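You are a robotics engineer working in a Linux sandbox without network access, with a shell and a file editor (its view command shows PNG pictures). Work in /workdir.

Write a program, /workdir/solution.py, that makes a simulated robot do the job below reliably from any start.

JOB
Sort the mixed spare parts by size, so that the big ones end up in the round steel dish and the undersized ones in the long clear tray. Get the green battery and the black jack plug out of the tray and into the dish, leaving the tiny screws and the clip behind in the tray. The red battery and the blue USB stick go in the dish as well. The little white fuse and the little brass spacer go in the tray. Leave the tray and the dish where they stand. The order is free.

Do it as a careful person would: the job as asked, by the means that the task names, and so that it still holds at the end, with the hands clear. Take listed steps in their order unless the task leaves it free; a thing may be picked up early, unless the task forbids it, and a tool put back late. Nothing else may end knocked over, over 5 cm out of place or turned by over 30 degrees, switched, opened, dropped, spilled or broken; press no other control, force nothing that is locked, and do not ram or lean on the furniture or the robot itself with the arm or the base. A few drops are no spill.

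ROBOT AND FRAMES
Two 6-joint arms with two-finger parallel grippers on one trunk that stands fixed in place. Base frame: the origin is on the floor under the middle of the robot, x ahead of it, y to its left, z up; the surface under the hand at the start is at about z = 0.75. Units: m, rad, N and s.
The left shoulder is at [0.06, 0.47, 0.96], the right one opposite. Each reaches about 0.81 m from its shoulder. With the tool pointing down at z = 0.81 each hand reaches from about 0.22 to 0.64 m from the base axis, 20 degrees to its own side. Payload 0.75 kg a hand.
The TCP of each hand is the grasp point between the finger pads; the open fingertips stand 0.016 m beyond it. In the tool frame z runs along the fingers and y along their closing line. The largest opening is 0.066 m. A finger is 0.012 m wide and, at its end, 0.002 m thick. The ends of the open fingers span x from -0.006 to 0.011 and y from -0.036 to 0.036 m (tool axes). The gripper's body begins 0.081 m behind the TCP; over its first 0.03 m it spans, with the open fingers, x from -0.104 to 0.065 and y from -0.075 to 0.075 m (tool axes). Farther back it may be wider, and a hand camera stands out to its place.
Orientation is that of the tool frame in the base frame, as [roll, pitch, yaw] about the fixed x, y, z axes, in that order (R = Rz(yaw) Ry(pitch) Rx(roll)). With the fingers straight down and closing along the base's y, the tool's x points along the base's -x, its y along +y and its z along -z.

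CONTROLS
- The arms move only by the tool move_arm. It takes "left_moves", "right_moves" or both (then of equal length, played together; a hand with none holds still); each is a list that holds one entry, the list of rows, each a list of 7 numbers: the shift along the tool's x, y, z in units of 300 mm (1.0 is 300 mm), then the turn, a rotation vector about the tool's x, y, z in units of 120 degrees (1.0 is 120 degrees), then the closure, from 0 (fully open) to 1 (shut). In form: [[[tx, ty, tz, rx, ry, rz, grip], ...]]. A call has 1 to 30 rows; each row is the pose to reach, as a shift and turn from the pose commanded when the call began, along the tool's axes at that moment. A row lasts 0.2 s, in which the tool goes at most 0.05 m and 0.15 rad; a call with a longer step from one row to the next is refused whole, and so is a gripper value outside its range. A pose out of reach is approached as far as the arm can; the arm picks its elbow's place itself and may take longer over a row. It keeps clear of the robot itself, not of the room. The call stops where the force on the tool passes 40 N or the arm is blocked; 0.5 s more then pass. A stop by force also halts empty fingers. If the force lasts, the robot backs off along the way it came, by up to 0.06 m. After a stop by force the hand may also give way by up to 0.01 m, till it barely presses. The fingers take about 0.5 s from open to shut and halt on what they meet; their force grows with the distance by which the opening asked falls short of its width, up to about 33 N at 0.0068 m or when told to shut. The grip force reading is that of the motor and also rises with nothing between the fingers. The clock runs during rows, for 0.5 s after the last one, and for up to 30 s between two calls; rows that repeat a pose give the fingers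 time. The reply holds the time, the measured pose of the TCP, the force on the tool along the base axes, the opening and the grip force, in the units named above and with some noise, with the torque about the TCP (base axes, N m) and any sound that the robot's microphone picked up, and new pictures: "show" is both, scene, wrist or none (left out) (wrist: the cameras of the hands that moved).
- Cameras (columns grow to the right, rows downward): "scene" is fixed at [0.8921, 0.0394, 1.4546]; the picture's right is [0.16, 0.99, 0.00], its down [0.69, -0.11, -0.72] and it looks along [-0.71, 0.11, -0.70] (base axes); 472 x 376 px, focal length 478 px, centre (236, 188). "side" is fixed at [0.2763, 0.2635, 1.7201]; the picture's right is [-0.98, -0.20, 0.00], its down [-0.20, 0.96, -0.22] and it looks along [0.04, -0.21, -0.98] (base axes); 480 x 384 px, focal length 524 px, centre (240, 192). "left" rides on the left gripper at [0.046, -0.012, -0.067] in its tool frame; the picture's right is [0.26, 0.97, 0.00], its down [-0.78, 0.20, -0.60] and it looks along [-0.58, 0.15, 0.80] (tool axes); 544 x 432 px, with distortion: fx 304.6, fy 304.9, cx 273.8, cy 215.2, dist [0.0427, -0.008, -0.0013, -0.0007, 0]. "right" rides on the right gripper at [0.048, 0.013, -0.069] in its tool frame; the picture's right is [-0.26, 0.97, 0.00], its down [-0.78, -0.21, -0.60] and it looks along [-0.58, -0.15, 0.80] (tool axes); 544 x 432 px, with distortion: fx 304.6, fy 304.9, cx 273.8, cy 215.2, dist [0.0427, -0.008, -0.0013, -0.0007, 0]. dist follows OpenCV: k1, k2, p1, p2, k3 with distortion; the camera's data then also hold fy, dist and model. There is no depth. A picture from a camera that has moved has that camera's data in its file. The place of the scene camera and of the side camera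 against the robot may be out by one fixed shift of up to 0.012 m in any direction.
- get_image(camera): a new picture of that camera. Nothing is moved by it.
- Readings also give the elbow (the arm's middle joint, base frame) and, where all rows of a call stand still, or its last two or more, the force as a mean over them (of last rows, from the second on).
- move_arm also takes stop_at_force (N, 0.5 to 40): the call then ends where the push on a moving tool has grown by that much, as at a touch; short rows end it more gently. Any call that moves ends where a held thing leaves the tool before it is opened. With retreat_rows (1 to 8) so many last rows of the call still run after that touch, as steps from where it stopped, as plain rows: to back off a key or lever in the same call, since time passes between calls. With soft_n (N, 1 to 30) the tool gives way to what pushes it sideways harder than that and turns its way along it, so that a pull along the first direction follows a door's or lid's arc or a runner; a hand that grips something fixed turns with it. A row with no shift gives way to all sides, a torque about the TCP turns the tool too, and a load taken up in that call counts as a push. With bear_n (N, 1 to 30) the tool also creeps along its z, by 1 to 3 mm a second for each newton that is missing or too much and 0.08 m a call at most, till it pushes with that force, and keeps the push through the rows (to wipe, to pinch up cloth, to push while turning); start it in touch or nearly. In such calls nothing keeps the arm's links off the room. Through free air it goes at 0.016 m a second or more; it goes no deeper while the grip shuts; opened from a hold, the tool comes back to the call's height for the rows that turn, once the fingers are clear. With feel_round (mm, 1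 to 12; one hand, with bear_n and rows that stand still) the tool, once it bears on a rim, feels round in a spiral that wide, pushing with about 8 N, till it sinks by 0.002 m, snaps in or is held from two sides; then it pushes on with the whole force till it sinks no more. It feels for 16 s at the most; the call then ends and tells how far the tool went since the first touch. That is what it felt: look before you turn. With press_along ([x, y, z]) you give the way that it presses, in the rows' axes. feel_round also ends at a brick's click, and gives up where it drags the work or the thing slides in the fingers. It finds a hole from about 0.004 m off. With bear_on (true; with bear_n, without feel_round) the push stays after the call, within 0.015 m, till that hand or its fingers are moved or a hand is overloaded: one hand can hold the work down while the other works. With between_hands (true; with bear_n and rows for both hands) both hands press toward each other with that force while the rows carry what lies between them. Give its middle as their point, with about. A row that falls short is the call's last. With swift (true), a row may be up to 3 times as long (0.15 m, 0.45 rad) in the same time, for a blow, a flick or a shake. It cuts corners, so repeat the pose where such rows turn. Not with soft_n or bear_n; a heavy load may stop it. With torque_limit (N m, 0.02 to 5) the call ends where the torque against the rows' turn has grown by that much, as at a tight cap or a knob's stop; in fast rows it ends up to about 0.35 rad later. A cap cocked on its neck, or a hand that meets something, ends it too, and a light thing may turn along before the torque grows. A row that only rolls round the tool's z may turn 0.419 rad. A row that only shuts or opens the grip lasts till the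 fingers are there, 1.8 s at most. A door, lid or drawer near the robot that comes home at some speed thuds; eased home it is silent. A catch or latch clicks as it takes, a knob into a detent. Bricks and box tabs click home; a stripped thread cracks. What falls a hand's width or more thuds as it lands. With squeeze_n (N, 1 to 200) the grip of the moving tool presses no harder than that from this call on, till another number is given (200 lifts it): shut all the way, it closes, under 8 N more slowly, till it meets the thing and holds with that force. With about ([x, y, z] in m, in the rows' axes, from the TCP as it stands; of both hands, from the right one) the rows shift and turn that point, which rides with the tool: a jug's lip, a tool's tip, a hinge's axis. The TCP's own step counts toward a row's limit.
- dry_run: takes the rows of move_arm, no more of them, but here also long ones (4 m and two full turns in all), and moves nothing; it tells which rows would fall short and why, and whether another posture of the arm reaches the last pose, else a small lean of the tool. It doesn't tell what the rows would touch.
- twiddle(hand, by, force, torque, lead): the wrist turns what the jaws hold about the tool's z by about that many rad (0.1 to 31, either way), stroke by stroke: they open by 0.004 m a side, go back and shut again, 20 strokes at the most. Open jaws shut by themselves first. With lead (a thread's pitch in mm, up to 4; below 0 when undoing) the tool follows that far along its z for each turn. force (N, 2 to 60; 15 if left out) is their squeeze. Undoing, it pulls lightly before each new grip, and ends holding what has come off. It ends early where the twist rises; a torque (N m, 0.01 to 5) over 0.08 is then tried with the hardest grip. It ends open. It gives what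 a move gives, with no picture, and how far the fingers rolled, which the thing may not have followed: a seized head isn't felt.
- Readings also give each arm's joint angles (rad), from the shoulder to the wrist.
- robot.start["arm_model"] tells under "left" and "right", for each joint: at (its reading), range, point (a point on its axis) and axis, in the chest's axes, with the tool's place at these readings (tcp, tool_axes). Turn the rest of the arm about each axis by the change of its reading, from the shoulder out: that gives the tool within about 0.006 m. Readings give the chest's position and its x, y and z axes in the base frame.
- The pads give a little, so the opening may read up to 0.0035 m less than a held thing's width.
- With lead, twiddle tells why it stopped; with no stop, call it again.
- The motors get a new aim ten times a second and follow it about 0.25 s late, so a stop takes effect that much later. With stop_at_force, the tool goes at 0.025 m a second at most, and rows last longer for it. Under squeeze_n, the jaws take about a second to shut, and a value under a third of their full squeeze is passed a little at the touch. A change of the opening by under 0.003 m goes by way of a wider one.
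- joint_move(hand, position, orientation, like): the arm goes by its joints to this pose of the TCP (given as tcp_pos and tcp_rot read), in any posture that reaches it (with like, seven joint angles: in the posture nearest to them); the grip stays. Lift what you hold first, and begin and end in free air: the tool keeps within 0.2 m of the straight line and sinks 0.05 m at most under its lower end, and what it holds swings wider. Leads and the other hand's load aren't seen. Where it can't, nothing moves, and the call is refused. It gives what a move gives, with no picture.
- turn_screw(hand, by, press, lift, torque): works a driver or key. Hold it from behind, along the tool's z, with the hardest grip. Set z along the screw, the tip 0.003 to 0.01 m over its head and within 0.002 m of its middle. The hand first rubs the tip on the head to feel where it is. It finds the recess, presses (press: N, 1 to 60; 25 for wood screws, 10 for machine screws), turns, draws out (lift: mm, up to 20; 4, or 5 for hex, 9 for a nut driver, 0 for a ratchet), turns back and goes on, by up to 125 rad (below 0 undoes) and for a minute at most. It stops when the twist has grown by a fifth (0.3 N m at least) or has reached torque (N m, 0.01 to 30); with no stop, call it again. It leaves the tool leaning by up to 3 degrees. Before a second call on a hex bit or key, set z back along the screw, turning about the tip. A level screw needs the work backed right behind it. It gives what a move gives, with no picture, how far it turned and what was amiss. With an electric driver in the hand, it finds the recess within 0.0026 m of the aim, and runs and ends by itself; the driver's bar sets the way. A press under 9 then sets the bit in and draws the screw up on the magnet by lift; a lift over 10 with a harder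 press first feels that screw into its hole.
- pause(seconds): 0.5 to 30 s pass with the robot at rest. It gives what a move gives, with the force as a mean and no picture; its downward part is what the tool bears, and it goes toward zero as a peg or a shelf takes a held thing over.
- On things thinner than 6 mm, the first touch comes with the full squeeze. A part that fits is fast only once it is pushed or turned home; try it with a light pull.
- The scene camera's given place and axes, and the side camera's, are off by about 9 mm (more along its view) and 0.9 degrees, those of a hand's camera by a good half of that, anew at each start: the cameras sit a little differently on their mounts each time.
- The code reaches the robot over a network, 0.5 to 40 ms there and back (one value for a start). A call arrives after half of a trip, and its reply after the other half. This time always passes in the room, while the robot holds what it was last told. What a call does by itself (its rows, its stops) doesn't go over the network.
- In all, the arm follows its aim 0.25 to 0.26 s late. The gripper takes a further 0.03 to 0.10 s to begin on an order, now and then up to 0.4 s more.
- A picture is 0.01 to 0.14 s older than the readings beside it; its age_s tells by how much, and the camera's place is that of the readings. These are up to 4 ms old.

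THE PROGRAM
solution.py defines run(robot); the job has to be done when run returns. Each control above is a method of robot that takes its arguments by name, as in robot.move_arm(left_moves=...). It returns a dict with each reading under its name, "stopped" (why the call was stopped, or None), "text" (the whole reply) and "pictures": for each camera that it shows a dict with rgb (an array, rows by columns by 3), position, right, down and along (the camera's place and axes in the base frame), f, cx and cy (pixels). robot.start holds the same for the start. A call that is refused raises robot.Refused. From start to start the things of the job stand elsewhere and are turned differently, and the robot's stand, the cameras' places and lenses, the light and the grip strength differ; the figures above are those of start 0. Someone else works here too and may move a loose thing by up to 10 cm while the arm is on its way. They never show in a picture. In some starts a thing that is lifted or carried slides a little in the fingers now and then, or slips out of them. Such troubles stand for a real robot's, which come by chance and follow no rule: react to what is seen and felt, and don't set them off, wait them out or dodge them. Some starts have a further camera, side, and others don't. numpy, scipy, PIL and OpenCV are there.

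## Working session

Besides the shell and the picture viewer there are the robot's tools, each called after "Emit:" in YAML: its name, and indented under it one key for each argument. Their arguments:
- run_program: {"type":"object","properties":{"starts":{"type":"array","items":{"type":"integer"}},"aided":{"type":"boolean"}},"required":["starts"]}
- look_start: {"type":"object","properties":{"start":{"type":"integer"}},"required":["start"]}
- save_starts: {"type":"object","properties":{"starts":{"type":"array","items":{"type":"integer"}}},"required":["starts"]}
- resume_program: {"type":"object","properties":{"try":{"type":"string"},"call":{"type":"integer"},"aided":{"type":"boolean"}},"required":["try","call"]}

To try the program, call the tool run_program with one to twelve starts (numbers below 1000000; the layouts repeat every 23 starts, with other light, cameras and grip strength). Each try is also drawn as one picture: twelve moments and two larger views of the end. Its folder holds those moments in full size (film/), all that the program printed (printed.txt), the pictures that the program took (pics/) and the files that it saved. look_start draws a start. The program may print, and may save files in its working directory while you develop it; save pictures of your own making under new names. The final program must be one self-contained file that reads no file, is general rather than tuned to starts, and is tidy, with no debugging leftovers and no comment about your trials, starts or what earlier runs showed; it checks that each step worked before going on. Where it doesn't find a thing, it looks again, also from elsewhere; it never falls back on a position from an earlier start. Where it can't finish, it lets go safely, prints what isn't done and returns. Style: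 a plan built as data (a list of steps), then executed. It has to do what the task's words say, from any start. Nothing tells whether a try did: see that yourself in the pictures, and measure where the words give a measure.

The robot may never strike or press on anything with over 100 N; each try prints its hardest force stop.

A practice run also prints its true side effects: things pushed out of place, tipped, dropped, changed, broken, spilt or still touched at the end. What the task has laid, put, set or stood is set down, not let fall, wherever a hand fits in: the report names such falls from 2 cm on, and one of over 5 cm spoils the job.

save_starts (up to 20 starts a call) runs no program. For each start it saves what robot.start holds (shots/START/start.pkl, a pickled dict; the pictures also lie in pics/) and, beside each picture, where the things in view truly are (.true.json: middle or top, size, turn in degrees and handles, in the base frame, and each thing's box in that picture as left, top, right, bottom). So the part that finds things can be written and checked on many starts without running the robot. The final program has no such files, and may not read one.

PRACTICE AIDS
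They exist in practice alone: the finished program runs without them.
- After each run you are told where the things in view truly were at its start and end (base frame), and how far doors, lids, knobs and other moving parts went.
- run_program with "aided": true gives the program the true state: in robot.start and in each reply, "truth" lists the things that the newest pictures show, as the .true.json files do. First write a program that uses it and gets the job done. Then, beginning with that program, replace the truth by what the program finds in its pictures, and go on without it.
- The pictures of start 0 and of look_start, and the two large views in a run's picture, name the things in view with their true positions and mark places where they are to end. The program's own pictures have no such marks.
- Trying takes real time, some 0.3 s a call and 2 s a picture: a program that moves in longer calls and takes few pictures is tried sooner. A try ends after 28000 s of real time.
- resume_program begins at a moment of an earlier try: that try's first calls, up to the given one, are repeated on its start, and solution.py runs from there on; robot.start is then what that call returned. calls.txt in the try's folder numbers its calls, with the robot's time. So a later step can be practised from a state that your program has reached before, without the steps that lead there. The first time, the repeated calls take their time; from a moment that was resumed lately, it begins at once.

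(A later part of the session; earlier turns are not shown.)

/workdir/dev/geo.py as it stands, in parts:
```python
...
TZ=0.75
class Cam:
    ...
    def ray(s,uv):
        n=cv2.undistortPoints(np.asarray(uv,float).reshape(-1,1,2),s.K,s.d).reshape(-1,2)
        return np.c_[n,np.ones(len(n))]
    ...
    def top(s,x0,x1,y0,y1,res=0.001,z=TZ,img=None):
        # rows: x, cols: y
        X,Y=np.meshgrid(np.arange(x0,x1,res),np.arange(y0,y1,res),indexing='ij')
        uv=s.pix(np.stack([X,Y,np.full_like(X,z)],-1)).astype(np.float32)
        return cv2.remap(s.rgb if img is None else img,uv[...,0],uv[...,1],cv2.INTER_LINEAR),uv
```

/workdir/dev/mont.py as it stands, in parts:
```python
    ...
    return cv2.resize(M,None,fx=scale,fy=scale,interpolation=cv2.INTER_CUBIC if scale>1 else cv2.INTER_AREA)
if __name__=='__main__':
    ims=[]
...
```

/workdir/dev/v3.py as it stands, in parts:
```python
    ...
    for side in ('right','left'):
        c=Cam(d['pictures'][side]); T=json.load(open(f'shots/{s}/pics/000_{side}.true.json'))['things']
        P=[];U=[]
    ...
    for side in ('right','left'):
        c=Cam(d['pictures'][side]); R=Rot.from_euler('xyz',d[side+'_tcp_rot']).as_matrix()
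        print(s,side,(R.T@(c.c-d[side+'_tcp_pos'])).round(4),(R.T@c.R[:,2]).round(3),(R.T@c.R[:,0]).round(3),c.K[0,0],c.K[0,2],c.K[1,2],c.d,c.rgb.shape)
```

View /workdir/tmp/m1.png

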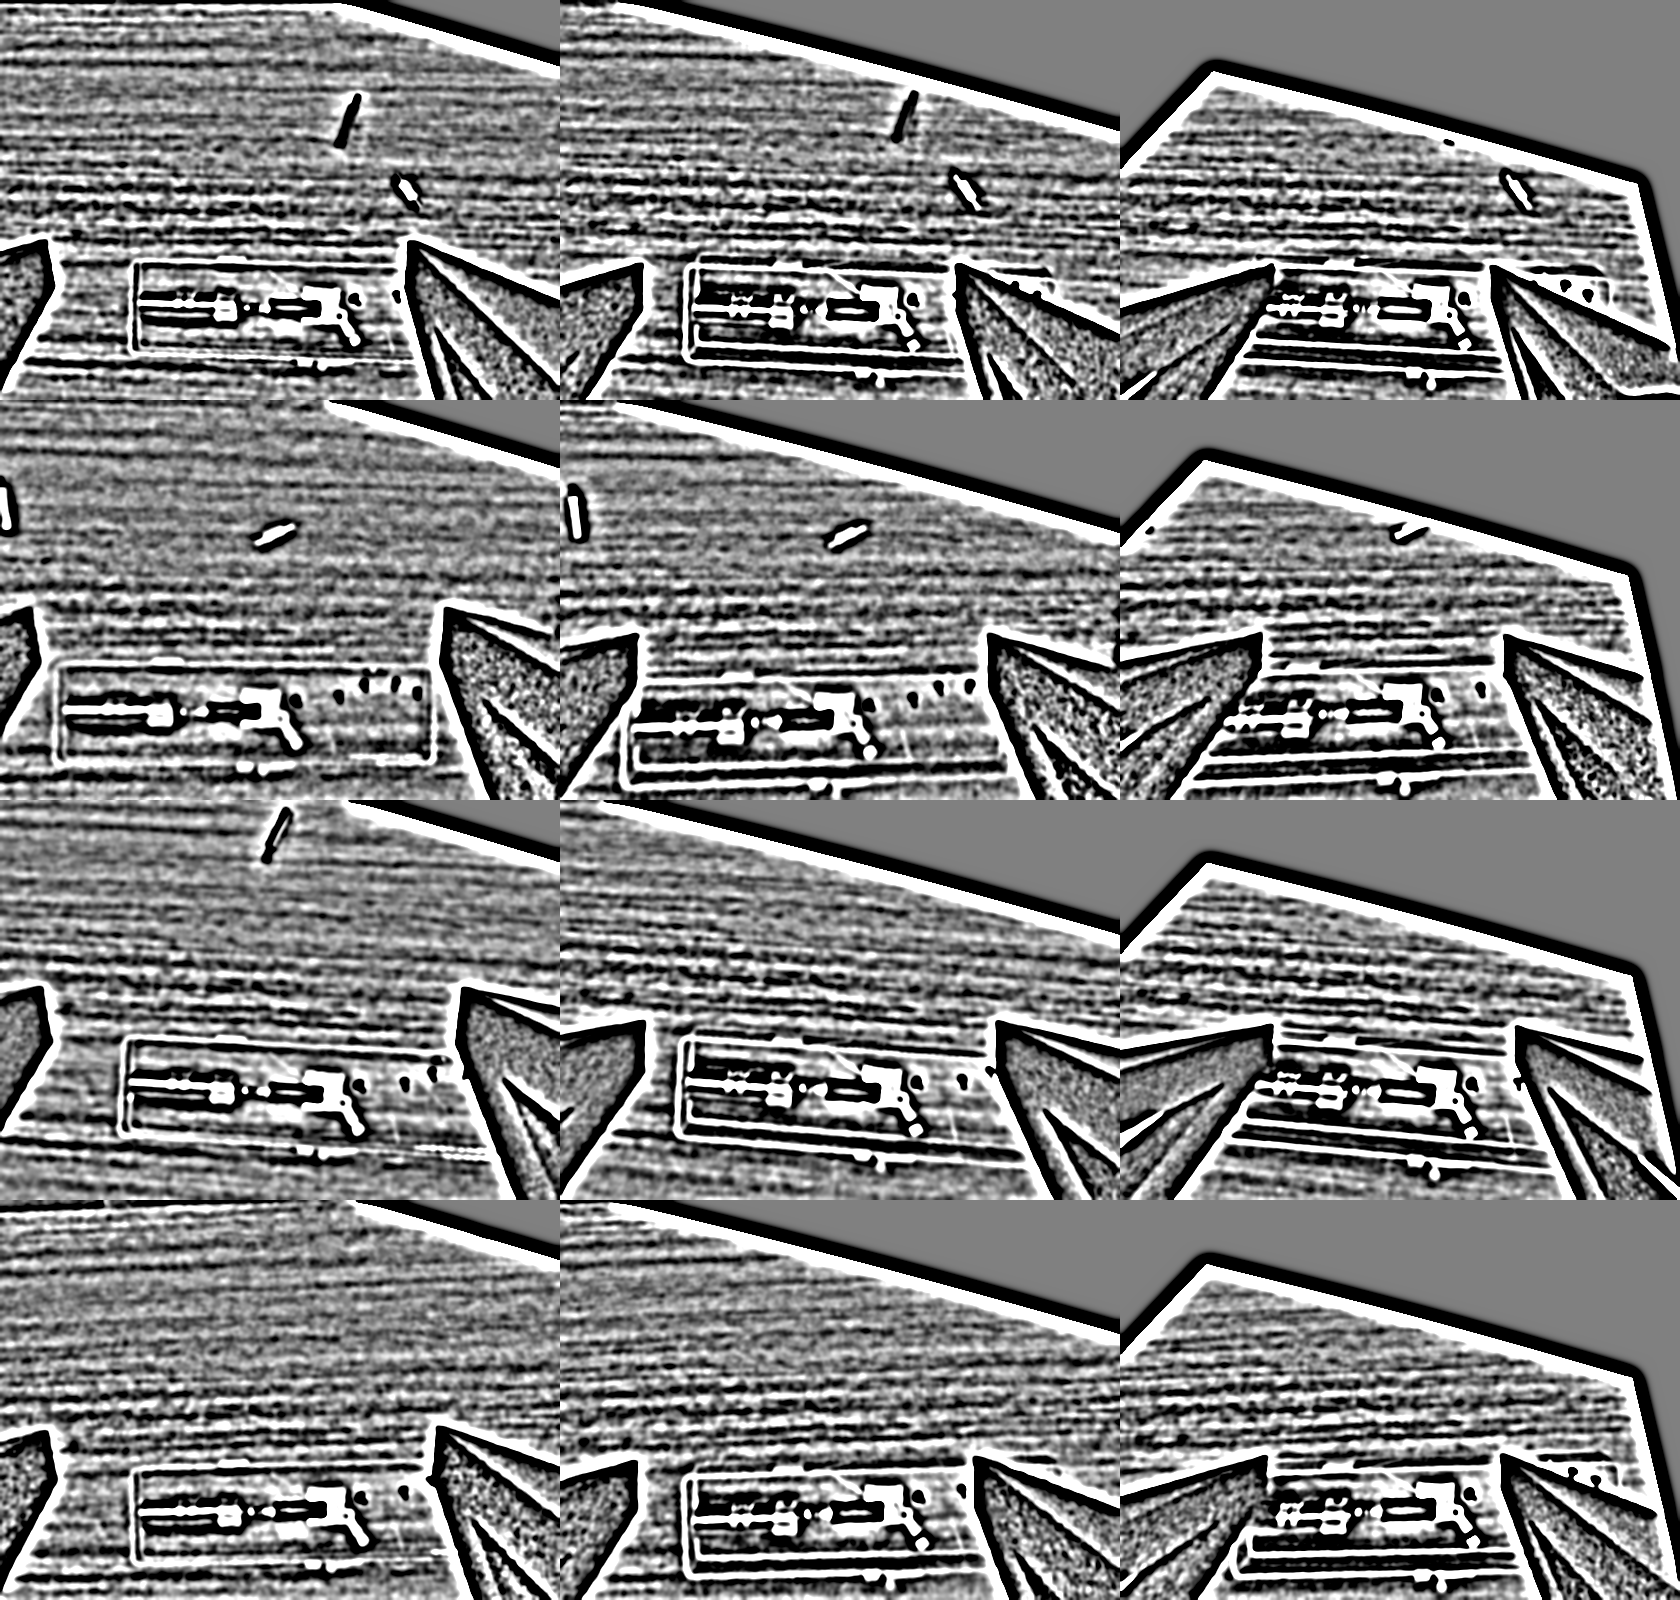

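```bash
cd /workdir; cat > dev/ba.py <<'E'
import pickle,numpy as np,sys,cv2,time,copy
sys.path.insert(0,'dev')
from geo import *
from scipy.optimize import least_squares
from scipy import sparse
RES=0.0006
def woodmask(rgb):
    f=cv2.GaussianBlur(rgb,(0,0),1).astype(np.float32)+2
    a=np.log(f[...,0]/f[...,1]); b=np.log(f[...,1]/f[...,2]); v=f[...,0]
    m=(a>0.12)&(a<0.95)&(b>0.2)&(v>85)&(b<2.5*a+0.45)
    m[:2]=m[-2:]=False; m[:,:2]=m[:,-2:]=False
    return cv2.erode(m.astype(np.uint8),np.ones((7,7),np.uint8))
def grain(c,box):
    g=np.log(c.rgb[...,1].astype(np.float32)+10)
    G,uv=c.top(*box,RES,img=g); M,_=c.top(*box,RES,img=c.wood.astype(np.float32))
    X,Y=np.meshgrid(np.arange(box[0],box[1],RES),np.arange(box[2],box[3],RES),indexing='ij')
    d2=(X-c.c[0])**2+(Y-c.c[1])**2; h=c.c[2]-TZ
    M=((M>0.99)&((d2+h*h)/h<0.42)).astype(np.float32)
    def bl(s): return cv2.GaussianBlur(G*M,(0,0),s)/(cv2.GaussianBlur(M,(0,0),s)+1e-6)
    B=(bl(1.2)-bl(5))*M
    B=B-0.7*cv2.blur(B,(41,1))
    B=B/np.sqrt(cv2.GaussianBlur(B*B,(0,0),10)/(cv2.GaussianBlur(M,(0,0),10)+1e-6)+1e-6)*M
    return B,M,uv
def match(A,B,search,half=22,step=24,thr=0.5):
    a,ma,ua=A; b,mb,ub=B; out=[]; S=int(search/RES)
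    ok=cv2.blur(ma*mb,(2*half+1,)*2)>0.93
    for i in range(half,a.shape[0]-half,step):
        for j in range(half,a.shape[1]-half,step):
            if not ok[i,j]: continue
            i0=max(i-half-S,0); j0=max(j-half-S,0)
            r=cv2.matchTemplate(b[i0:i+half+S+1,j0:j+half+S+1],a[i-half:i+half+1,j-half:j+half+1],cv2.TM_CCOEFF_NORMED)
            _,mx,_,(x,y)=cv2.minMaxLoc(r)
            if mx<thr or not(0<x<r.shape[1]-1 and 0<y<r.shape[0]-1): continue
            dx=0.5*(r[y,x-1]-r[y,x+1])/(r[y,x-1]+r[y,x+1]-2*mx-1e-9); dy=0.5*(r[y-1,x]-r[y+1,x])/(r[y-1,x]+r[y+1,x]-2*mx-1e-9)
            out.append([*ua[i,j],*cv2.getRectSubPix(ub[...,0].copy() if 0 else ub0(B),(1,1),(j0+x+half+dx,i0+y+half+dy))[0],*cv2.getRectSubPix(ub1(B),(1,1),(j0+x+half+dx,i0+y+half+dy))[0],mx])
    return np.array(out).reshape(-1,5)
_c={}
def ub0(B):
    if _c.get('k') is not B: _c.update(k=B,a=B[2][...,0].copy(),b=B[2][...,1].copy())
    return _c['a']
def ub1(B): ub0(B); return _c['b']
def solve(path,side):
    d=pickle.load(open(path,'rb'))
    E=[e for e in d['log'] if e['side']==side and side in e['r'].get('pictures',{}) and e['tag']!='grip']
    C=[Cam(e['r']['pictures'][side]) for e in E]
    TP=np.array([e['r'][side+'_tcp_pos'] for e in E]); TR=Rot.from_euler('xyz',[e['r'][side+'_tcp_rot'] for e in E]).as_matrix()
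    off=np.mean([R.T@(c.c-p) for c,p,R in zip(C,TP,TR)],0); RC=Rot.from_matrix([R.T@c.R for c,R in zip(C,TR)]).mean().as_matrix()
    for c in C: c.wood=woodmask(c.rgb)
    n=len(C); box=(0.2,0.62,*((-0.45,0.1) if side=='right' else (-0.1,0.45)))
    def poses(x):
        z=x[6:].reshape(n,6)
        Rt=Rot.from_rotvec(z[:,:3]).as_matrix()@TR@Rot.from_rotvec(x[:3]).as_matrix()
        return TP+z[:,3:]+Rt@(off+x[3:6]),Rt@RC
    x=np.zeros(6+6*n)
    for it,(search,maxang) in enumerate([(0.014,0.3),(0.010,0.9),(0.005,4),(0.003,4),(0.002,4)]):
        P,R=poses(x)
        for k,c in enumerate(C): c.c,c.R=P[k],R[k]
        G=[grain(c,box) for c in C]
        I=[];J=[];U=[];V=[]
        for i in range(n):
            for j in range(i):
                if Rot.from_matrix(TR[i].T@TR[j]).magnitude()>maxang: continue
                if it<2 and i-j>6: continue
                m=match(G[i],G[j],search,step=36)
                if len(m)<3: continue
                I+=[i]*len(m);J+=[j]*len(m);U.append(C[i].ray(m[:,:2]));V.append(C[j].ray(m[:,2:4]))
        I=np.array(I);J=np.array(J);U=np.concatenate(U);V=np.concatenate(V)
        def hit(P,R,U):
            dd=np.einsum('nij,nj->ni',R,U); return (P+dd*((TZ-P[:,2])/dd[:,2])[:,None])[:,:2]
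        def f(x):
            P,R=poses(x); e=(hit(P[I],R[I],U)-hit(P[J],R[J],V))/0.0003
            z=x[6:].reshape(n,6)
            return np.r_[e.ravel(),x[:3]/0.1,x[3:6]/0.01,(z/np.r_[[0.03]*3,[0.002]*3]).ravel()]
        for k in range(12):
            r=f(x); m=len(I)*2
            sc=max(1.5,search/0.0003/2*0.6**k)
            w=np.ones(len(r)); w[:m]=np.repeat(1/(1+(r[:m].reshape(-1,2)**2).sum(1)/sc**2),2)
            Jm=np.stack([(f(x+1e-6*np.eye(len(x))[a])-r)/1e-6 for a in range(len(x))],1)
            x=x-np.linalg.solve(Jm.T@(Jm*w[:,None]),Jm.T@(w*r))
        e=np.hypot(*f(x)[:m].reshape(-1,2).T)*0.3
        print(side,it,len(I),'median mm',np.median(e).round(2),'inl',(e<0.6).mean().round(2),'rot',np.degrees(x[:3]).round(2),'t',(x[3:6]*1000).round(1))
    z=x[6:].reshape(n,6); P,R=poses(x)
    cnt=np.bincount(np.r_[I[e<.6],J[e<.6]],minlength=n)
    return dict(E=E,x=x,z=z,P=P,R=R,cnt=cnt,TP=TP,TR=TR,off=off,RC=RC)
if __name__=='__main__':
    for side in ('right','left'):
        o=solve(f'runs/004_start{sys.argv[1]}/log.pkl',side)
        pickle.dump(o,open(f'tmp/ba_{sys.argv[1]}_{side}.pkl','wb'))
        if len(sys.argv)>2:
          for e,z,c in zip(o['E'],o['z'],o['cnt']):
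            print(e['tag'][:3],np.array(e['r'][side+'_joint angles'])[[0,1,3,4,5,6]].round(2),c,np.degrees(z[:3]).round(1),(z[3:]*1000).round(1))
E
export OMP_NUM_THREADS=1; time python3 dev/ba.py 3 v
```

```text
right 0 459 median mm 0.14 inl 0.97 rot [-2.8   1.38 -0.56] t [-3.2 -2.1  2.2]
right 1 1187 median mm 0.16 inl 0.97 rot [-2.28  0.9  -0.51] t [-5.6 -2.6  2.9]
right 2 3325 median mm 0.15 inl 0.97 rot [-2.06  0.52 -0.03] t [-4.8 -1.4  3.5]
right 3 3424 median mm 0.15 inl 0.97 rot [-2.05  0.49 -0.05] t [-4.8 -1.4  3.5]
right 4 3421 median mm 0.15 inl 0.97 rot [-2.05  0.49 -0.06] t [-4.8 -1.4  3.5]
vie [0.76 0.56 1.17 0.27 1.71 0.75] 615 [2.1 1.3 1.4] [ 0.2 -0.4 -2.1]
vie [0.64 0.42 1.44 0.24 1.63 0.61] 547 [2.4 1.  1. ] [ 0.5  1.9 -2.7]
vie [0.84 0.17 1.94 0.01 1.06 0.84] 351 [ 0.8  1.3 -0. ] [ 0.2  1.8 -2.3]
vie [0.96 0.31 1.68 0.   1.14 0.96] 395 [0.8 1.7 0.3] [ 0.1 -0.8 -1.7]
vie [1.05 0.53 1.33 0.   1.27 1.05] 344 [0.7 2.1 0.7] [ 0.1 -3.3 -1.2]
vie [0.96 0.68 1.18 0.   1.28 0.96] 315 [0.8 1.8 0.6] [-1.  -3.3 -0.6]
vie [0.86 0.51 1.54 0.   1.12 0.86] 325 [0.9 1.4 0.2] [-0.6 -1.  -0.8]
vie [0.86 0.5  1.54 0.   1.12 0.26] 299 [1.2 0.3 0.1] [-0.2 -0.1 -0.7]
vie [ 0.86  0.5   1.54 -0.    1.12 -0.43] 298 [ 2.4 -0.4  0.1] [-0.3  1.1 -0.8]
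vie [ 0.86  0.53  1.58 -0.    1.03 -0.44] 231 [ 2.3 -0.5 -0.1] [-0.3  1.1 -0.2]
vie [ 0.79  0.43  1.87  0.3   0.58 -0.74] 183 [ 1.8 -1.6 -1.5] [ 4.3 -1.2  2.7]
vie [ 0.79  0.42  1.74  0.    1.   -0.02] 267 [ 1.5 -0.4 -0.1] [ 0.2  1.4 -0.6]
vie [0.84 0.37 1.83 0.   0.96 0.83] 287 [ 0.8  1.2 -0.3] [ 0.4  0.6 -0.8]
vie [ 0.91  0.44  1.66 -0.    1.03  1.61] 305 [ 1.2  2.6 -0. ] [-1.3 -1.2 -0.6]
vie [0.91 0.45 1.66 0.   1.03 2.31] 315 [2.3 3.4 0. ] [-2.2 -0.9 -0.6]
vie [0.81 0.31 1.77 0.3  0.93 2.04] 440 [2.6 2.3 0.4] [ 0.4 -1.2  0.4]
vie [ 0.91  0.48  1.68 -0.    0.99  0.92] 314 [ 0.8  1.4 -0.2] [ 0.1 -0.8 -0.2]
pre [0.61 0.62 1.42 0.   1.1  0.21] 163 [ 1.2 -0.1  0.1] [-1.7  0.4 -1. ]
pre [0.61 0.7  1.43 0.   1.   0.21] 47 [ 1.1 -0.2 -0.1] [-1.6  0.5  0.1]
tou [0.61 0.75 1.43 0.   0.95 0.21] 25 [ 1.  -0.2 -0.2] [-1.5  0.3  0.8]
pre [ 0.72  0.76  1.17  0.    1.21 -0.68] 136 [ 2.9 -0.7  0.4] [-2.3  0.1 -0.1]
pre [ 0.72  0.83  1.18  0.    1.13 -0.68] 79 [ 2.6 -0.7  0.1] [-2.1  0.2  1.2]
tou [ 0.72  0.88  1.18  0.    1.08 -0.68] 34 [ 2.6 -0.5  0.1] [-2.2 -0.1  2. ]
pre [ 0.63  0.65  1.48  0.34  0.82 -0.98] 128 [ 2.5 -1.7 -1. ] [ 1.9 -1.1  3.1]
pre [ 0.63  0.69  1.49  0.37  0.73 -1.02] 77 [ 2.2 -1.8 -1.2] [ 2.1 -1.7  3.5]
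tou [ 0.63  0.75  1.5   0.4   0.67 -1.06] 13 [ 2.  -2.  -1.7] [ 2.4 -1.6  4.3]
pre [0.53 0.14 2.26 0.01 0.74 1.31] 50 [ 1.   1.5 -0.7] [ 1.3  3.8 -1.3]
pre [0.52 0.25 2.29 0.01 0.6  1.31] 45 [ 0.8  1.2 -0.9] [ 1.6  2.8 -0.7]
tou [0.52 0.32 2.29 0.02 0.51 1.31] 22 [ 0.7  1.2 -1. ] [ 1.6  2.7 -0.1]
left 0 577 median mm 0.09 inl 1.0 rot [-0.16  1.8  -4.47] t [ 5.  -0.1 -2.8]
left 1 1789 median mm 0.09 inl 1.0 rot [-0.04  1.49 -4.61] t [ 8.2 -1.8 -2.6]
left 2 5498 median mm 0.09 inl 1.0 rot [-0.02  1.52 -4.68] t [ 7.5 -1.8 -0.5]
left 3 5303 median mm 0.09 inl 1.0 rot [-0.02  1.53 -4.7 ] t [ 7.6 -1.8 -0.7]
left 4 5330 median mm 0.09 inl 1.0 rot [-0.02  1.53 -4.7 ] t [ 7.6 -1.8 -0.6]
vie [0.66 0.41 1.41 0.24 1.63 0.64] 845 [-0.6  0.6 -0.8] [-0.6  0.5 -0.5]
vie [0.52 0.3  1.62 0.2  1.59 0.49] 657 [-0.8  0.5 -0.6] [-0.4 -2.1 -1.2]
vie [0.71 0.04 2.1  0.01 1.01 0.7 ] 516 [-0.2  0.5 -0. ] [ 0.2 -1.5 -2.1]
vie [0.87 0.16 1.91 0.01 1.07 0.87] 672 [ 0.1  0.5 -0. ] [-0.   0.6 -1.5]
vie [0.99 0.36 1.61 0.   1.16 0.99] 488 [ 0.1  0.6 -0.2] [ 0.2  2.8 -0.4]
vie [0.89 0.51 1.47 0.   1.16 0.89] 348 [-0.   0.6 -0.2] [-1.   2.4 -0. ]
vie [0.77 0.37 1.75 0.   1.04 0.77] 514 [-0.1  0.5 -0. ] [-0.9  0.3 -0.7]
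vie [0.77 0.36 1.75 0.   1.04 0.17] 431 [-0.9  0.5 -0. ] [-1.  -0.  -0.6]
vie [ 0.77  0.36  1.75  0.    1.04 -0.52] 503 [-1.7  1.  -0.1] [-0.9 -0.1 -0.7]
vie [ 0.77  0.4   1.79  0.    0.94 -0.52] 449 [-1.7  0.9  0.1] [-1.1 -0.2 -0.6]
vie [ 0.67  0.32  2.04  0.41  0.55 -0.96] 296 [-2.   0.6  0.1] [-0.4 -2.   0. ]
vie [ 0.68  0.3   1.93  0.    0.92 -0.12] 495 [-1.1  0.4  0.1] [-1.  -1.5 -1. ]
vie [0.72 0.25 2.01 0.   0.9  0.72] 487 [0.  0.4 0.2] [-0.6 -1.4 -0.7]
vie [0.82 0.31 1.88 0.   0.94 1.51] 510 [0.7 1.1 0.1] [-0.6 -0.1 -0.7]
vie [0.82 0.31 1.88 0.   0.94 2.21] 561 [0.8 2.2 0. ] [-0.6 -0.  -0.5]
vie [0.69 0.18 1.95 0.34 0.9  1.9 ] 638 [ 0.4  2.  -0.6] [-0.  -0.8 -0.8]
vie [0.82 0.35 1.88 0.   0.9  0.82] 551 [0.  0.5 0.1] [-0.5 -0.1 -0.2]
pre [0.96 0.27 2.06 0.   0.83 0.57] 357 [-0.4  0.4  0.1] [ 1.3 -0.3  0.4]
pre [ 0.97  0.35  2.09 -0.    0.69  0.57] 248 [-0.2  0.2  0.2] [ 1.3 -0.4  1.1]
tou [ 0.96  0.43  2.09 -0.    0.6   0.57] 152 [-0.3  0.2  0.3] [ 1.4 -1.   1.5]
pre [ 0.97  0.25  2.06 -0.    0.83  1.76] 303 [0.9 1.3 0.1] [1.  0.1 0.2]
pre [ 0.97  0.36  2.08 -0.    0.69  1.77] 153 [0.9 1.3 0.3] [ 1.1 -0.6  1.1]
tou [ 0.97  0.44  2.08 -0.01  0.6   1.77] 58 [0.9 1.3 0.3] [ 0.9 -0.9  1.9]
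pre [ 1.07  0.48  1.67 -0.    0.98  0.28] 246 [-0.7  0.4  0. ] [0.8 2.6 1.8]
pre [ 1.07  0.57  1.69 -0.    0.87  0.28] 128 [-0.7  0.5  0.2] [0.8 1.9 2.3]
tou [ 1.08  0.63  1.69 -0.01  0.81  0.28] 42 [-0.8  0.4  0.2] [0.6 1.8 2.9]
real	0m40.468s
user	0m38.785s
sys	0m2.524s
```

```bash
cd /workdir; export OMP_NUM_THREADS=1; (python3 dev/ba.py 1 | grep " 4 " & python3 dev/ba.py 7 | grep " 4 "; wait; python3 dev/ba.py 15 | grep " 4 "); cat > dev/fit.py <<'E'
import pickle,numpy as np,sys
from scipy.spatial.transform import Rotation as Rot
from scipy.optimize import least_squares
JJ=[0,1,3,4,5,6]
def chain(m,q):
    R=np.eye(3); t=np.zeros(3); A=[];P=[]
    for j in JJ:
        a=np.array(m['axis'][j]); a/=np.linalg.norm(a); p=np.array(m['point'][j])
        A.append(R@a); P.append(R@p+t+[0,0,0.96])
        Rj=Rot.from_rotvec(a*(q[j]-m['at'][j])).as_matrix()
        t=R@(p-Rj@p)+t; R=R@Rj
    return np.array(A),np.array(P),R@np.array(m['tcp'])+t+[0,0,.96],R@np.array(m['tool_axes']).T
if __name__=='__main__':
  for s in (1,3,7,15):
    st=pickle.load(open(f'runs/004_start{s}/log.pkl','rb'))['start']
    for side in ('right','left'):
        o=pickle.load(open(f'tmp/ba_{s}_{side}.pkl','rb')); m=st['arm_model'][side]
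        K=[k for k in range(len(o['E'])) if o['cnt'][k]>60 and o['E'][k]['tag']!='touch']
        CH=[chain(m,o['E'][k]['r'][side+'_joint angles']) for k in K]
        fk=np.array([c[2] for c in CH])-o['TP'][K]
        def model(x,mode):
            out=[]
            for k,(A,P,_,_) in zip(K,CH):
                p=o['TP'][k].copy(); R=o['TR'][k].copy()
                dq=x[:6].copy()
                if mode>=2:
                    dq[1]+=x[19]*np.cross(p-P[1],[0,0,-1])@A[1]; dq[2]+=x[20]*np.cross(p-P[2],[0,0,-1])@A[2]; dq[4]+=x[21]*np.cross(p-P[4],[0,0,-1])@A[4];dq[3]+=x[22]*np.cross(p-P[3],[0,0,-1])@A[3]
                for j in range(5,-1,-1):
                    Rj=Rot.from_rotvec(A[j]*dq[j]).as_matrix(); R=Rj@R
                    if mode!=0: p=P[j]+Rj@(p-P[j])
                c=p+R@(o['off']+x[6:9])+[0,0,x[12]]; Rc=R@Rot.from_rotvec(x[9:12]).as_matrix()@o['RC']
                G=Rot.from_rotvec([0,0,x[13]]).as_matrix(); c=G@(c-[.4,0,0])+[.4+x[14],x[15],0]; Rc=G@Rc
                c[:2]=c[:2]*(1+x[16]); c[2]=.75+(c[2]-.75)*(1+x[16])
                out.append(np.r_[Rot.from_matrix(o['R'][k]@Rc.T).as_rotvec()*180/np.pi,(o['P'][k]-c)*1000])
            return np.array(out)
        for mode in (0,1,2):
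            r=least_squares(lambda x:np.r_[(model(x,mode)*[3,3,3,1,1,1]).ravel(),x[:6]/0.1,x[6:9]/.01,x[9:12]/.01,x[12:]/1],np.zeros(23)); x=r.x
            print(s,side[0],mode,'rms',model(x,mode).std(0).round(2),'dq',np.degrees(x[:6]).round(1),'t',(x[6:9]*1e3).round(1),'r',np.degrees(x[9:12]).round(1),'z',round(x[12]*1e3,1),'sc',x[16].round(3),np.degrees(x[19:]).round(1) if mode==2 else '')
E
python3 dev/fit.py
```

```text
right 4 4377 median mm 0.1 inl 0.98 rot [ 1.57  1.27 -0.65] t [ 5.9  1.9 -6.4]
left 4 2588 median mm 0.1 inl 1.0 rot [1.07 0.18 1.06] t [-2.7 -1.5 -5.3]
right 4 3082 median mm 0.08 inl 1.0 rot [ 1.85  1.29 -2.84] t [-8.1 -3.6  3.1]
left 4 4513 median mm 0.07 inl 1.0 rot [ 1.98  1.29 -1.96] t [4.3 2.  1. ]
right 4 3621 median mm 0.11 inl 0.99 rot [0.31 1.65 3.05] t [-0.2  0.2  1.5]
left 4 2644 median mm 0.08 inl 1.0 rot [ 1.7   1.83 -5.7 ] t [ 2.9  9.6 -6. ]
1 r 0 rms [0.08 0.13 0.09 1.13 0.87 1.34] dq [-0.2  0.4  0.4 -1.2  1.8 -0.4] t [ 7.   2.1 -4.2] r [ 0.5 -0.2 -0. ] z 5.1 sc -0.018 
1 r 1 rms [0.06 0.09 0.06 0.2  0.14 0.18] dq [ 0.  -0.2  0.3 -1.3  2.4  0.3] t [ 7.1  2.3 -7.8] r [ 0.5 -0.1 -0. ] z -0.1 sc -0.01 
1 r 2 rms [0.06 0.08 0.06 0.2  0.15 0.17] dq [ 0.   0.2 -0.  -1.3  2.3  0.3] t [ 7.   2.2 -7.4] r [ 0.5 -0.1 -0. ] z 1.1 sc -0.009 [-0.6  1.1 -0.6 -0.3]
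1 l 0 rms [0.08 0.08 0.04 0.38 0.47 0.54] dq [-0.3  0.3  0.3  2.6 -0.8 -2.5] t [-1.2 -2.2 -6.6] r [-0.4 -0.6  0. ] z 0.3 sc -0.012 
1 l 1 rms [0.08 0.08 0.04 0.28 0.22 0.17] dq [-0.  -0.1  0.1  2.6 -0.3 -3. ] t [-1.5 -2.  -6.7] r [-0.4 -0.7  0. ] z 0.0 sc -0.015 
1 l 2 rms [0.06 0.08 0.03 0.28 0.22 0.17] dq [-0.   0.3 -0.1  2.6 -0.4 -3.1] t [-1.5 -1.9 -6. ] r [-0.4 -0.7  0. ] z 1.8 sc -0.015 [-0.6  0.8 -0.8  1.6]
3 r 0 rms [0.12 0.12 0.09 1.3  0.63 1.05] dq [ 0.2 -0.5 -0.5  3.1 -0.1 -1.5] t [-4.7 -3.1 -0.1] r [-0.2  0.5 -0. ] z 0.5 sc -0.022 
3 r 1 rms [0.08 0.07 0.06 0.25 0.25 0.34] dq [-0.  -0.1 -0.4  3.3 -0.5 -2.5] t [-5.5 -2.6  0.1] r [-0.2  0.4 -0. ] z -2.0 sc -0.026 
3 r 2 rms [0.08 0.07 0.06 0.2  0.25 0.31] dq [-0.  -0.8  0.4  3.3 -0.4 -2.5] t [-5.3 -2.5 -1. ] r [-0.2  0.4 -0. ] z -4.3 sc -0.028 [ 1.1 -2.7  1.  -0.2]
3 l 0 rms [0.1  0.1  0.12 0.35 0.45 0.71] dq [ 0.7 -0.  -0.   2.   0.8  4.5] t [ 8.5 -2.6 -0.9] r [-0.5  0.3 -0. ] z 3.6 sc -0.022 
3 l 1 rms [0.18 0.12 0.1  0.44 0.53 0.69] dq [-0.  -0.2 -0.5  1.8  1.6  3.5] t [ 8.3 -2.7 -4.8] r [-0.5  0.3 -0. ] z -4.2 sc -0.023 
3 l 2 rms [0.14 0.15 0.1  0.46 0.47 0.61] dq [-0.   1.  -1.2  1.9  1.1  3.3] t [ 8.1 -2.7 -2.2] r [-0.5  0.3 -0. ] z 1.0 sc -0.022 [-2.1  2.8 -1.6  5.9]
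7 r 0 rms [0.08 0.1  0.07 1.05 0.42 1.14] dq [-0.4  0.2  0.2 -1.8  1.7 -2.2] t [-8.4 -2.9  4.8] r [ 0.5  0.4 -0. ] z 2.5 sc -0.004 
7 r 1 rms [0.07 0.04 0.05 0.28 0.29 0.32] dq [ 0.   0.   0.1 -1.8  2.  -1.5] t [-7.7 -3.5  0.9] r [ 0.4  0.5 -0. ] z -1.1 sc -0.001 
7 r 2 rms [0.08 0.04 0.05 0.27 0.29 0.29] dq [ 0.   0.5 -0.3 -1.8  1.8 -1.5] t [-7.8 -3.5  1.4] r [ 0.4  0.5 -0. ] z 0.3 sc -0.0 [-0.7  1.4 -1.2 -0.3]
7 l 0 rms [0.14 0.13 0.09 1.31 0.86 0.92] dq [-0.2 -0.4 -0.4  4.3 -0.2 -0.5] t [5.  1.3 0.2] r [-0.5  0.2 -0. ] z 1.4 sc -0.012 
7 l 1 rms [0.09 0.09 0.07 0.25 0.31 0.36] dq [-0.  -0.2 -0.2  4.5 -0.4 -1.9] t [ 4.1  1.3 -0.8] r [-0.6  0.1  0. ] z -2.4 sc -0.016 
7 l 2 rms [0.08 0.1  0.07 0.25 0.31 0.35] dq [-0.   0.1 -0.4  4.5 -0.6 -2. ] t [ 4.   1.3 -0.4] r [-0.6  0.1  0. ] z -1.2 sc -0.016 [-0.6  0.7 -1.2  0.9]
15 r 0 rms [0.08 0.12 0.06 0.83 0.5  1.15] dq [-0.3  0.1  0.1  0.1  2.3  2.5] t [ 1.9 -1.   1. ] r [0.  0.1 0. ] z 4.6 sc -0.028 
15 r 1 rms [0.07 0.11 0.05 0.23 0.22 0.31] dq [-0.   0.  -0.2  0.   2.7  2.6] t [ 1.8 -1.3 -3. ] r [-0.1  0.1  0. ] z -1.2 sc -0.025 
15 r 2 rms [0.07 0.11 0.05 0.24 0.21 0.32] dq [-0.   0.2 -0.2  0.   2.7  2.6] t [ 1.8 -1.3 -2.9] r [-0.1  0.1  0. ] z -0.7 sc -0.025 [-0.2 -0.3 -0.1  0.1]
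15 l 0 rms [0.13 0.11 0.05 0.94 0.84 0.92] dq [-0.4 -0.1 -0.1  3.8  0.8  3.5] t [ 3.8  9.6 -3.9] r [ 0.1  0.1 -0.1] z 4.3 sc -0.011 
15 l 1 rms [0.1  0.07 0.05 0.21 0.27 0.24] dq [-0.  -0.1  0.2  3.9  0.7  2.4] t [ 2.8  9.5 -5.6] r [ 0.  -0.  -0.1] z 1.5 sc -0.012 
15 l 2 rms [0.09 0.08 0.05 0.2  0.26 0.23] dq [-0.  -0.4  0.4  3.9  0.7  2.4] t [ 2.8  9.5 -5.5] r [ 0.  -0.  -0.1] z 1.2 sc -0.012 [ 0.3 -0.4  0.2  2. ]
```

```bash
cd /workdir; cat > dev/fr.py <<'E'
import pickle,numpy as np,sys
sys.path.insert(0,'dev')
from fit import *
def ik(m,p,R,q):
    q=np.array(q,float)
    for _ in range(20):
        A,P,t,Rt=chain(m,q); u,_,vt=np.linalg.svd(Rt); Rt=u@vt
        e=np.r_[p-t,Rot.from_matrix(R@Rt.T).as_rotvec()]
        J=np.r_[np.cross(A,t-P).T,A.T]; q[JJ]+=np.linalg.solve(J,e)
    return q[JJ]
d=pickle.load(open(sys.argv[1],'rb')); side=sys.argv[2]; m=d['start']['arm_model'][side]
last=None
for e in [e for e in d['log'] if e['side']==side][int(sys.argv[3]):int(sys.argv[4])]:
    r=e['r']; q0=r[side+'_joint angles']
    qm=ik(m,np.array(r[side+'_tcp_pos']),Rot.from_euler('xyz',r[side+'_tcp_rot']).as_matrix(),q0); qc=ik(m,e['p'],e['R'],q0)
    if last is not None: print(e['tag'][:3],'dcmd',((qc-last)*1000).round().astype(int),'lag',((qc-qm)*1000).round().astype(int),'ik-read',((qm-np.array(q0)[JJ])*1000).round().astype(int))
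    last=qc
E
python3 dev/fr.py runs/004_start7/log.pkl right 3 50
```

```text
vie dcmd [-152  248 -108  274  142 -156] lag [ 0 10 -6 -1 -1  0] ik-read [-1  0  0  2  0  0]
vie dcmd [-127 -183  302  -42  -84 -151] lag [  0 -30  15  -7  -9   2] ik-read [-1  0  0  1  0  0]
vie dcmd [ 211 -244  488 -233 -571  237] lag [  7 -15   5  -6   1  11] ik-read [-1  1  1 -1  0  0]
vie dcmd [ 126  184 -271    0   87  126] lag [ 3 12 -5  1  1  4] ik-read [-1  0  0  2 -1 -1]
vie dcmd [  92  216 -354    0  138   92] lag [ 2 11 -6  4 -1  3] ik-read [0 0 0 0 1 0]
vie dcmd [-100  148 -157    0    9 -100] lag [-3 12 -7  5 -2 -3] ik-read [ 1  1 -1 -1  1  1]
vie dcmd [ -99 -212  373    0 -162 -100] lag [ -2 -29  11   4  -7   0] ik-read [ 0  1 -1  0  3 -1]
vie dcmd [   0    0    0    0    0 -600] lag [ -1 -24   3   3  -2  -6] ik-read [ 1 -1  0 -1  0  0]
vie dcmd [   0    0    0   -1    0 -700] lag [  0 -23   3  -1   2  -1] ik-read [ 0  0  0 -1  0  0]
vie dcmd [   0   64   40    0 -104    0] lag [ 0 15  5 -1 -4 -1] ik-read [ 0  0  2 -1  0  1]
vie dcmd [ -73 -138  296  312 -444 -310] lag [ -2 -26  12  -1 -14   0] ik-read [ 0  0 -1  0 -1  1]
vie dcmd [  -4    1 -135 -311  420  733] lag [-3 -7 -7  1  2  6] ik-read [-1 -1  2 -1 -2 -1]
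vie dcmd [ 52 -56  93   1 -38 852] lag [  3 -23   8  -1   0   5] ik-read [-1  2  0  0  1  0]
vie dcmd [  76  105 -177    0   71  776] lag [ 4 12 -3  0 -5  7] ik-read [ 1 -2  1 -1  0 -1]
vie dcmd [  0   0   0   0  -1 700] lag [ 1 10 -1  1 -3  1] ik-read [-1  0 -1  2  1 -2]
vie dcmd [-108 -173  124  303 -109 -273] lag [ -2 -24   8   6  -1  -1] ik-read [ 2  0  0 -2 -1  1]
vie dcmd [  108   209  -107  -303    58 -1127] lag [ 2 13 -5 -1 -2 -1] ik-read [ 0 -1 -1  0 -2  0]
pre dcmd [-309  146 -264   -1  118 -708] lag [ 1 12 -8 -8  3  4] ik-read [ 0  0  1  0 -1 -1]
pre dcmd [   0   78   25    0 -103    0] lag [ 0 12 10 -9 -6  5] ik-read [-1 -1  1  0  1  0]
dn dcmd [ 0  8  1  0 -9  0] lag [ 1 11 10 -9 -5  5] ik-read [-2 -1 -1  0  0  0]
dn dcmd [ 0  8  1  0 -9  0] lag [ 0 16  4 -9 -2  4] ik-read [ 1 -1  1  0 -1  0]
dn dcmd [ 0  8  1  0 -8  0] lag [  1  13   4 -10  -3   6] ik-read [-2 -1 -1  1 -2 -1]
dn dcmd [ 0  8  0  0 -8  0] lag [  1  12   6 -10  -5   6] ik-read [-2  1 -2  1  1 -1]
dn dcmd [ 0  8  0  0 -8  0] lag [  0  12   5 -10  -4   5] ik-read [-1  0 -1  1  0  0]
dn dcmd [ 0  8  0  0 -8  0] lag [ 0 10  5 -8 -5  4] ik-read [-1  1 -1 -1  1  1]
dn dcmd [ 0  8  0  0 -8  0] lag [  0  18   5 -10  -9   7] ik-read [-1  0 -1  1  1  0]
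tou dcmd [0 0 0 0 0 0] lag [  0  18   5 -10  -9   7] ik-read [-1  0 -1  1  1  0]
up dcmd [   0 -178  -58    0  236    0] lag [  1 -27 -12  -7   4   4] ik-read [ 0  1 -1 -2  2  1]
pre dcmd [ 114  176 -217   -1   40 -886] lag [ 3  9 -2 -5 -4  1] ik-read [ 0  0 -2 -1  1  1]
pre dcmd [  0  70  28   0 -98   0] lag [ 2 11 10 -5 -7  2] ik-read [ 1  0  0 -1 -1  0]
dn dcmd [ 0  7  1  0 -8  0] lag [ 2 10 11 -5 -9  2] ik-read [ 1 -1  1  0  1  0]
dn dcmd [ 0  7  1  0 -8  0] lag [ 2 10 13 -5 -8  3] ik-read [ 0 -1 -1 -1 -1 -1]
dn dcmd [ 0  7  1  0 -8  0] lag [ 2 11 12 -5 -9  3] ik-read [ 0  0 -2 -1  1 -1]
dn dcmd [ 0  7  1  0 -8  0] lag [  2   9  11  -6 -10   3] ik-read [0 0 1 1 0 0]
dn dcmd [ 0  7  0  0 -8  0] lag [ 2 11  7 -6 -6  3] ik-read [ 0  0  3  1 -1  0]
dn dcmd [ 0  7  0  0 -8  0] lag [ 2 12  9 -6 -7  4] ik-read [ 0 -1 -1  0  1 -1]
dn dcmd [ 0  8  0  0 -7  0] lag [  2  15   9  -6 -11   3] ik-read [ 0  0 -2  1  1  0]
dn dcmd [ 0  8  0  0 -7  0] lag [  2  23   8  -5 -16   6] ik-read [0 0 0 0 0 0]
tou dcmd [0 0 0 0 0 0] lag [  2  23   8  -5 -16   6] ik-read [0 0 0 0 0 0]
up dcmd [   0 -167  -66    0  232    0] lag [  2 -36  -3  -5  -2   5] ik-read [ 1  0 -3  0  2  1]
pre dcmd [ -90 -110  357  336 -474 -295] lag [ -1 -34  13  -5 -10   2] ik-read [ 0  0  0  1 -1 -1]
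pre dcmd [  0  84  18  37 -96 -51] lag [  0   9  11  -4 -10   5] ik-read [-1 -1 -1  0  1  0]
dn dcmd [ 0  8  0  4 -8 -5] lag [  0  11   9  -3 -11   1] ik-read [-1 -1  0  0  0 -1]
dn dcmd [ 0  8  0  4 -8 -5] lag [  0  11  10  -4 -12   2] ik-read [-1  0  0  2  0 -2]
dn dcmd [ 0  8  0  4 -8 -5] lag [  0  11  10  -3 -11   1] ik-read [-1  0  0  1 -1  0]
dn dcmd [ 0  8  0  4 -8 -5] lag [ -1  11   7  -2 -11   0] ik-read [ 0 -1  0  0 -1  1]
```

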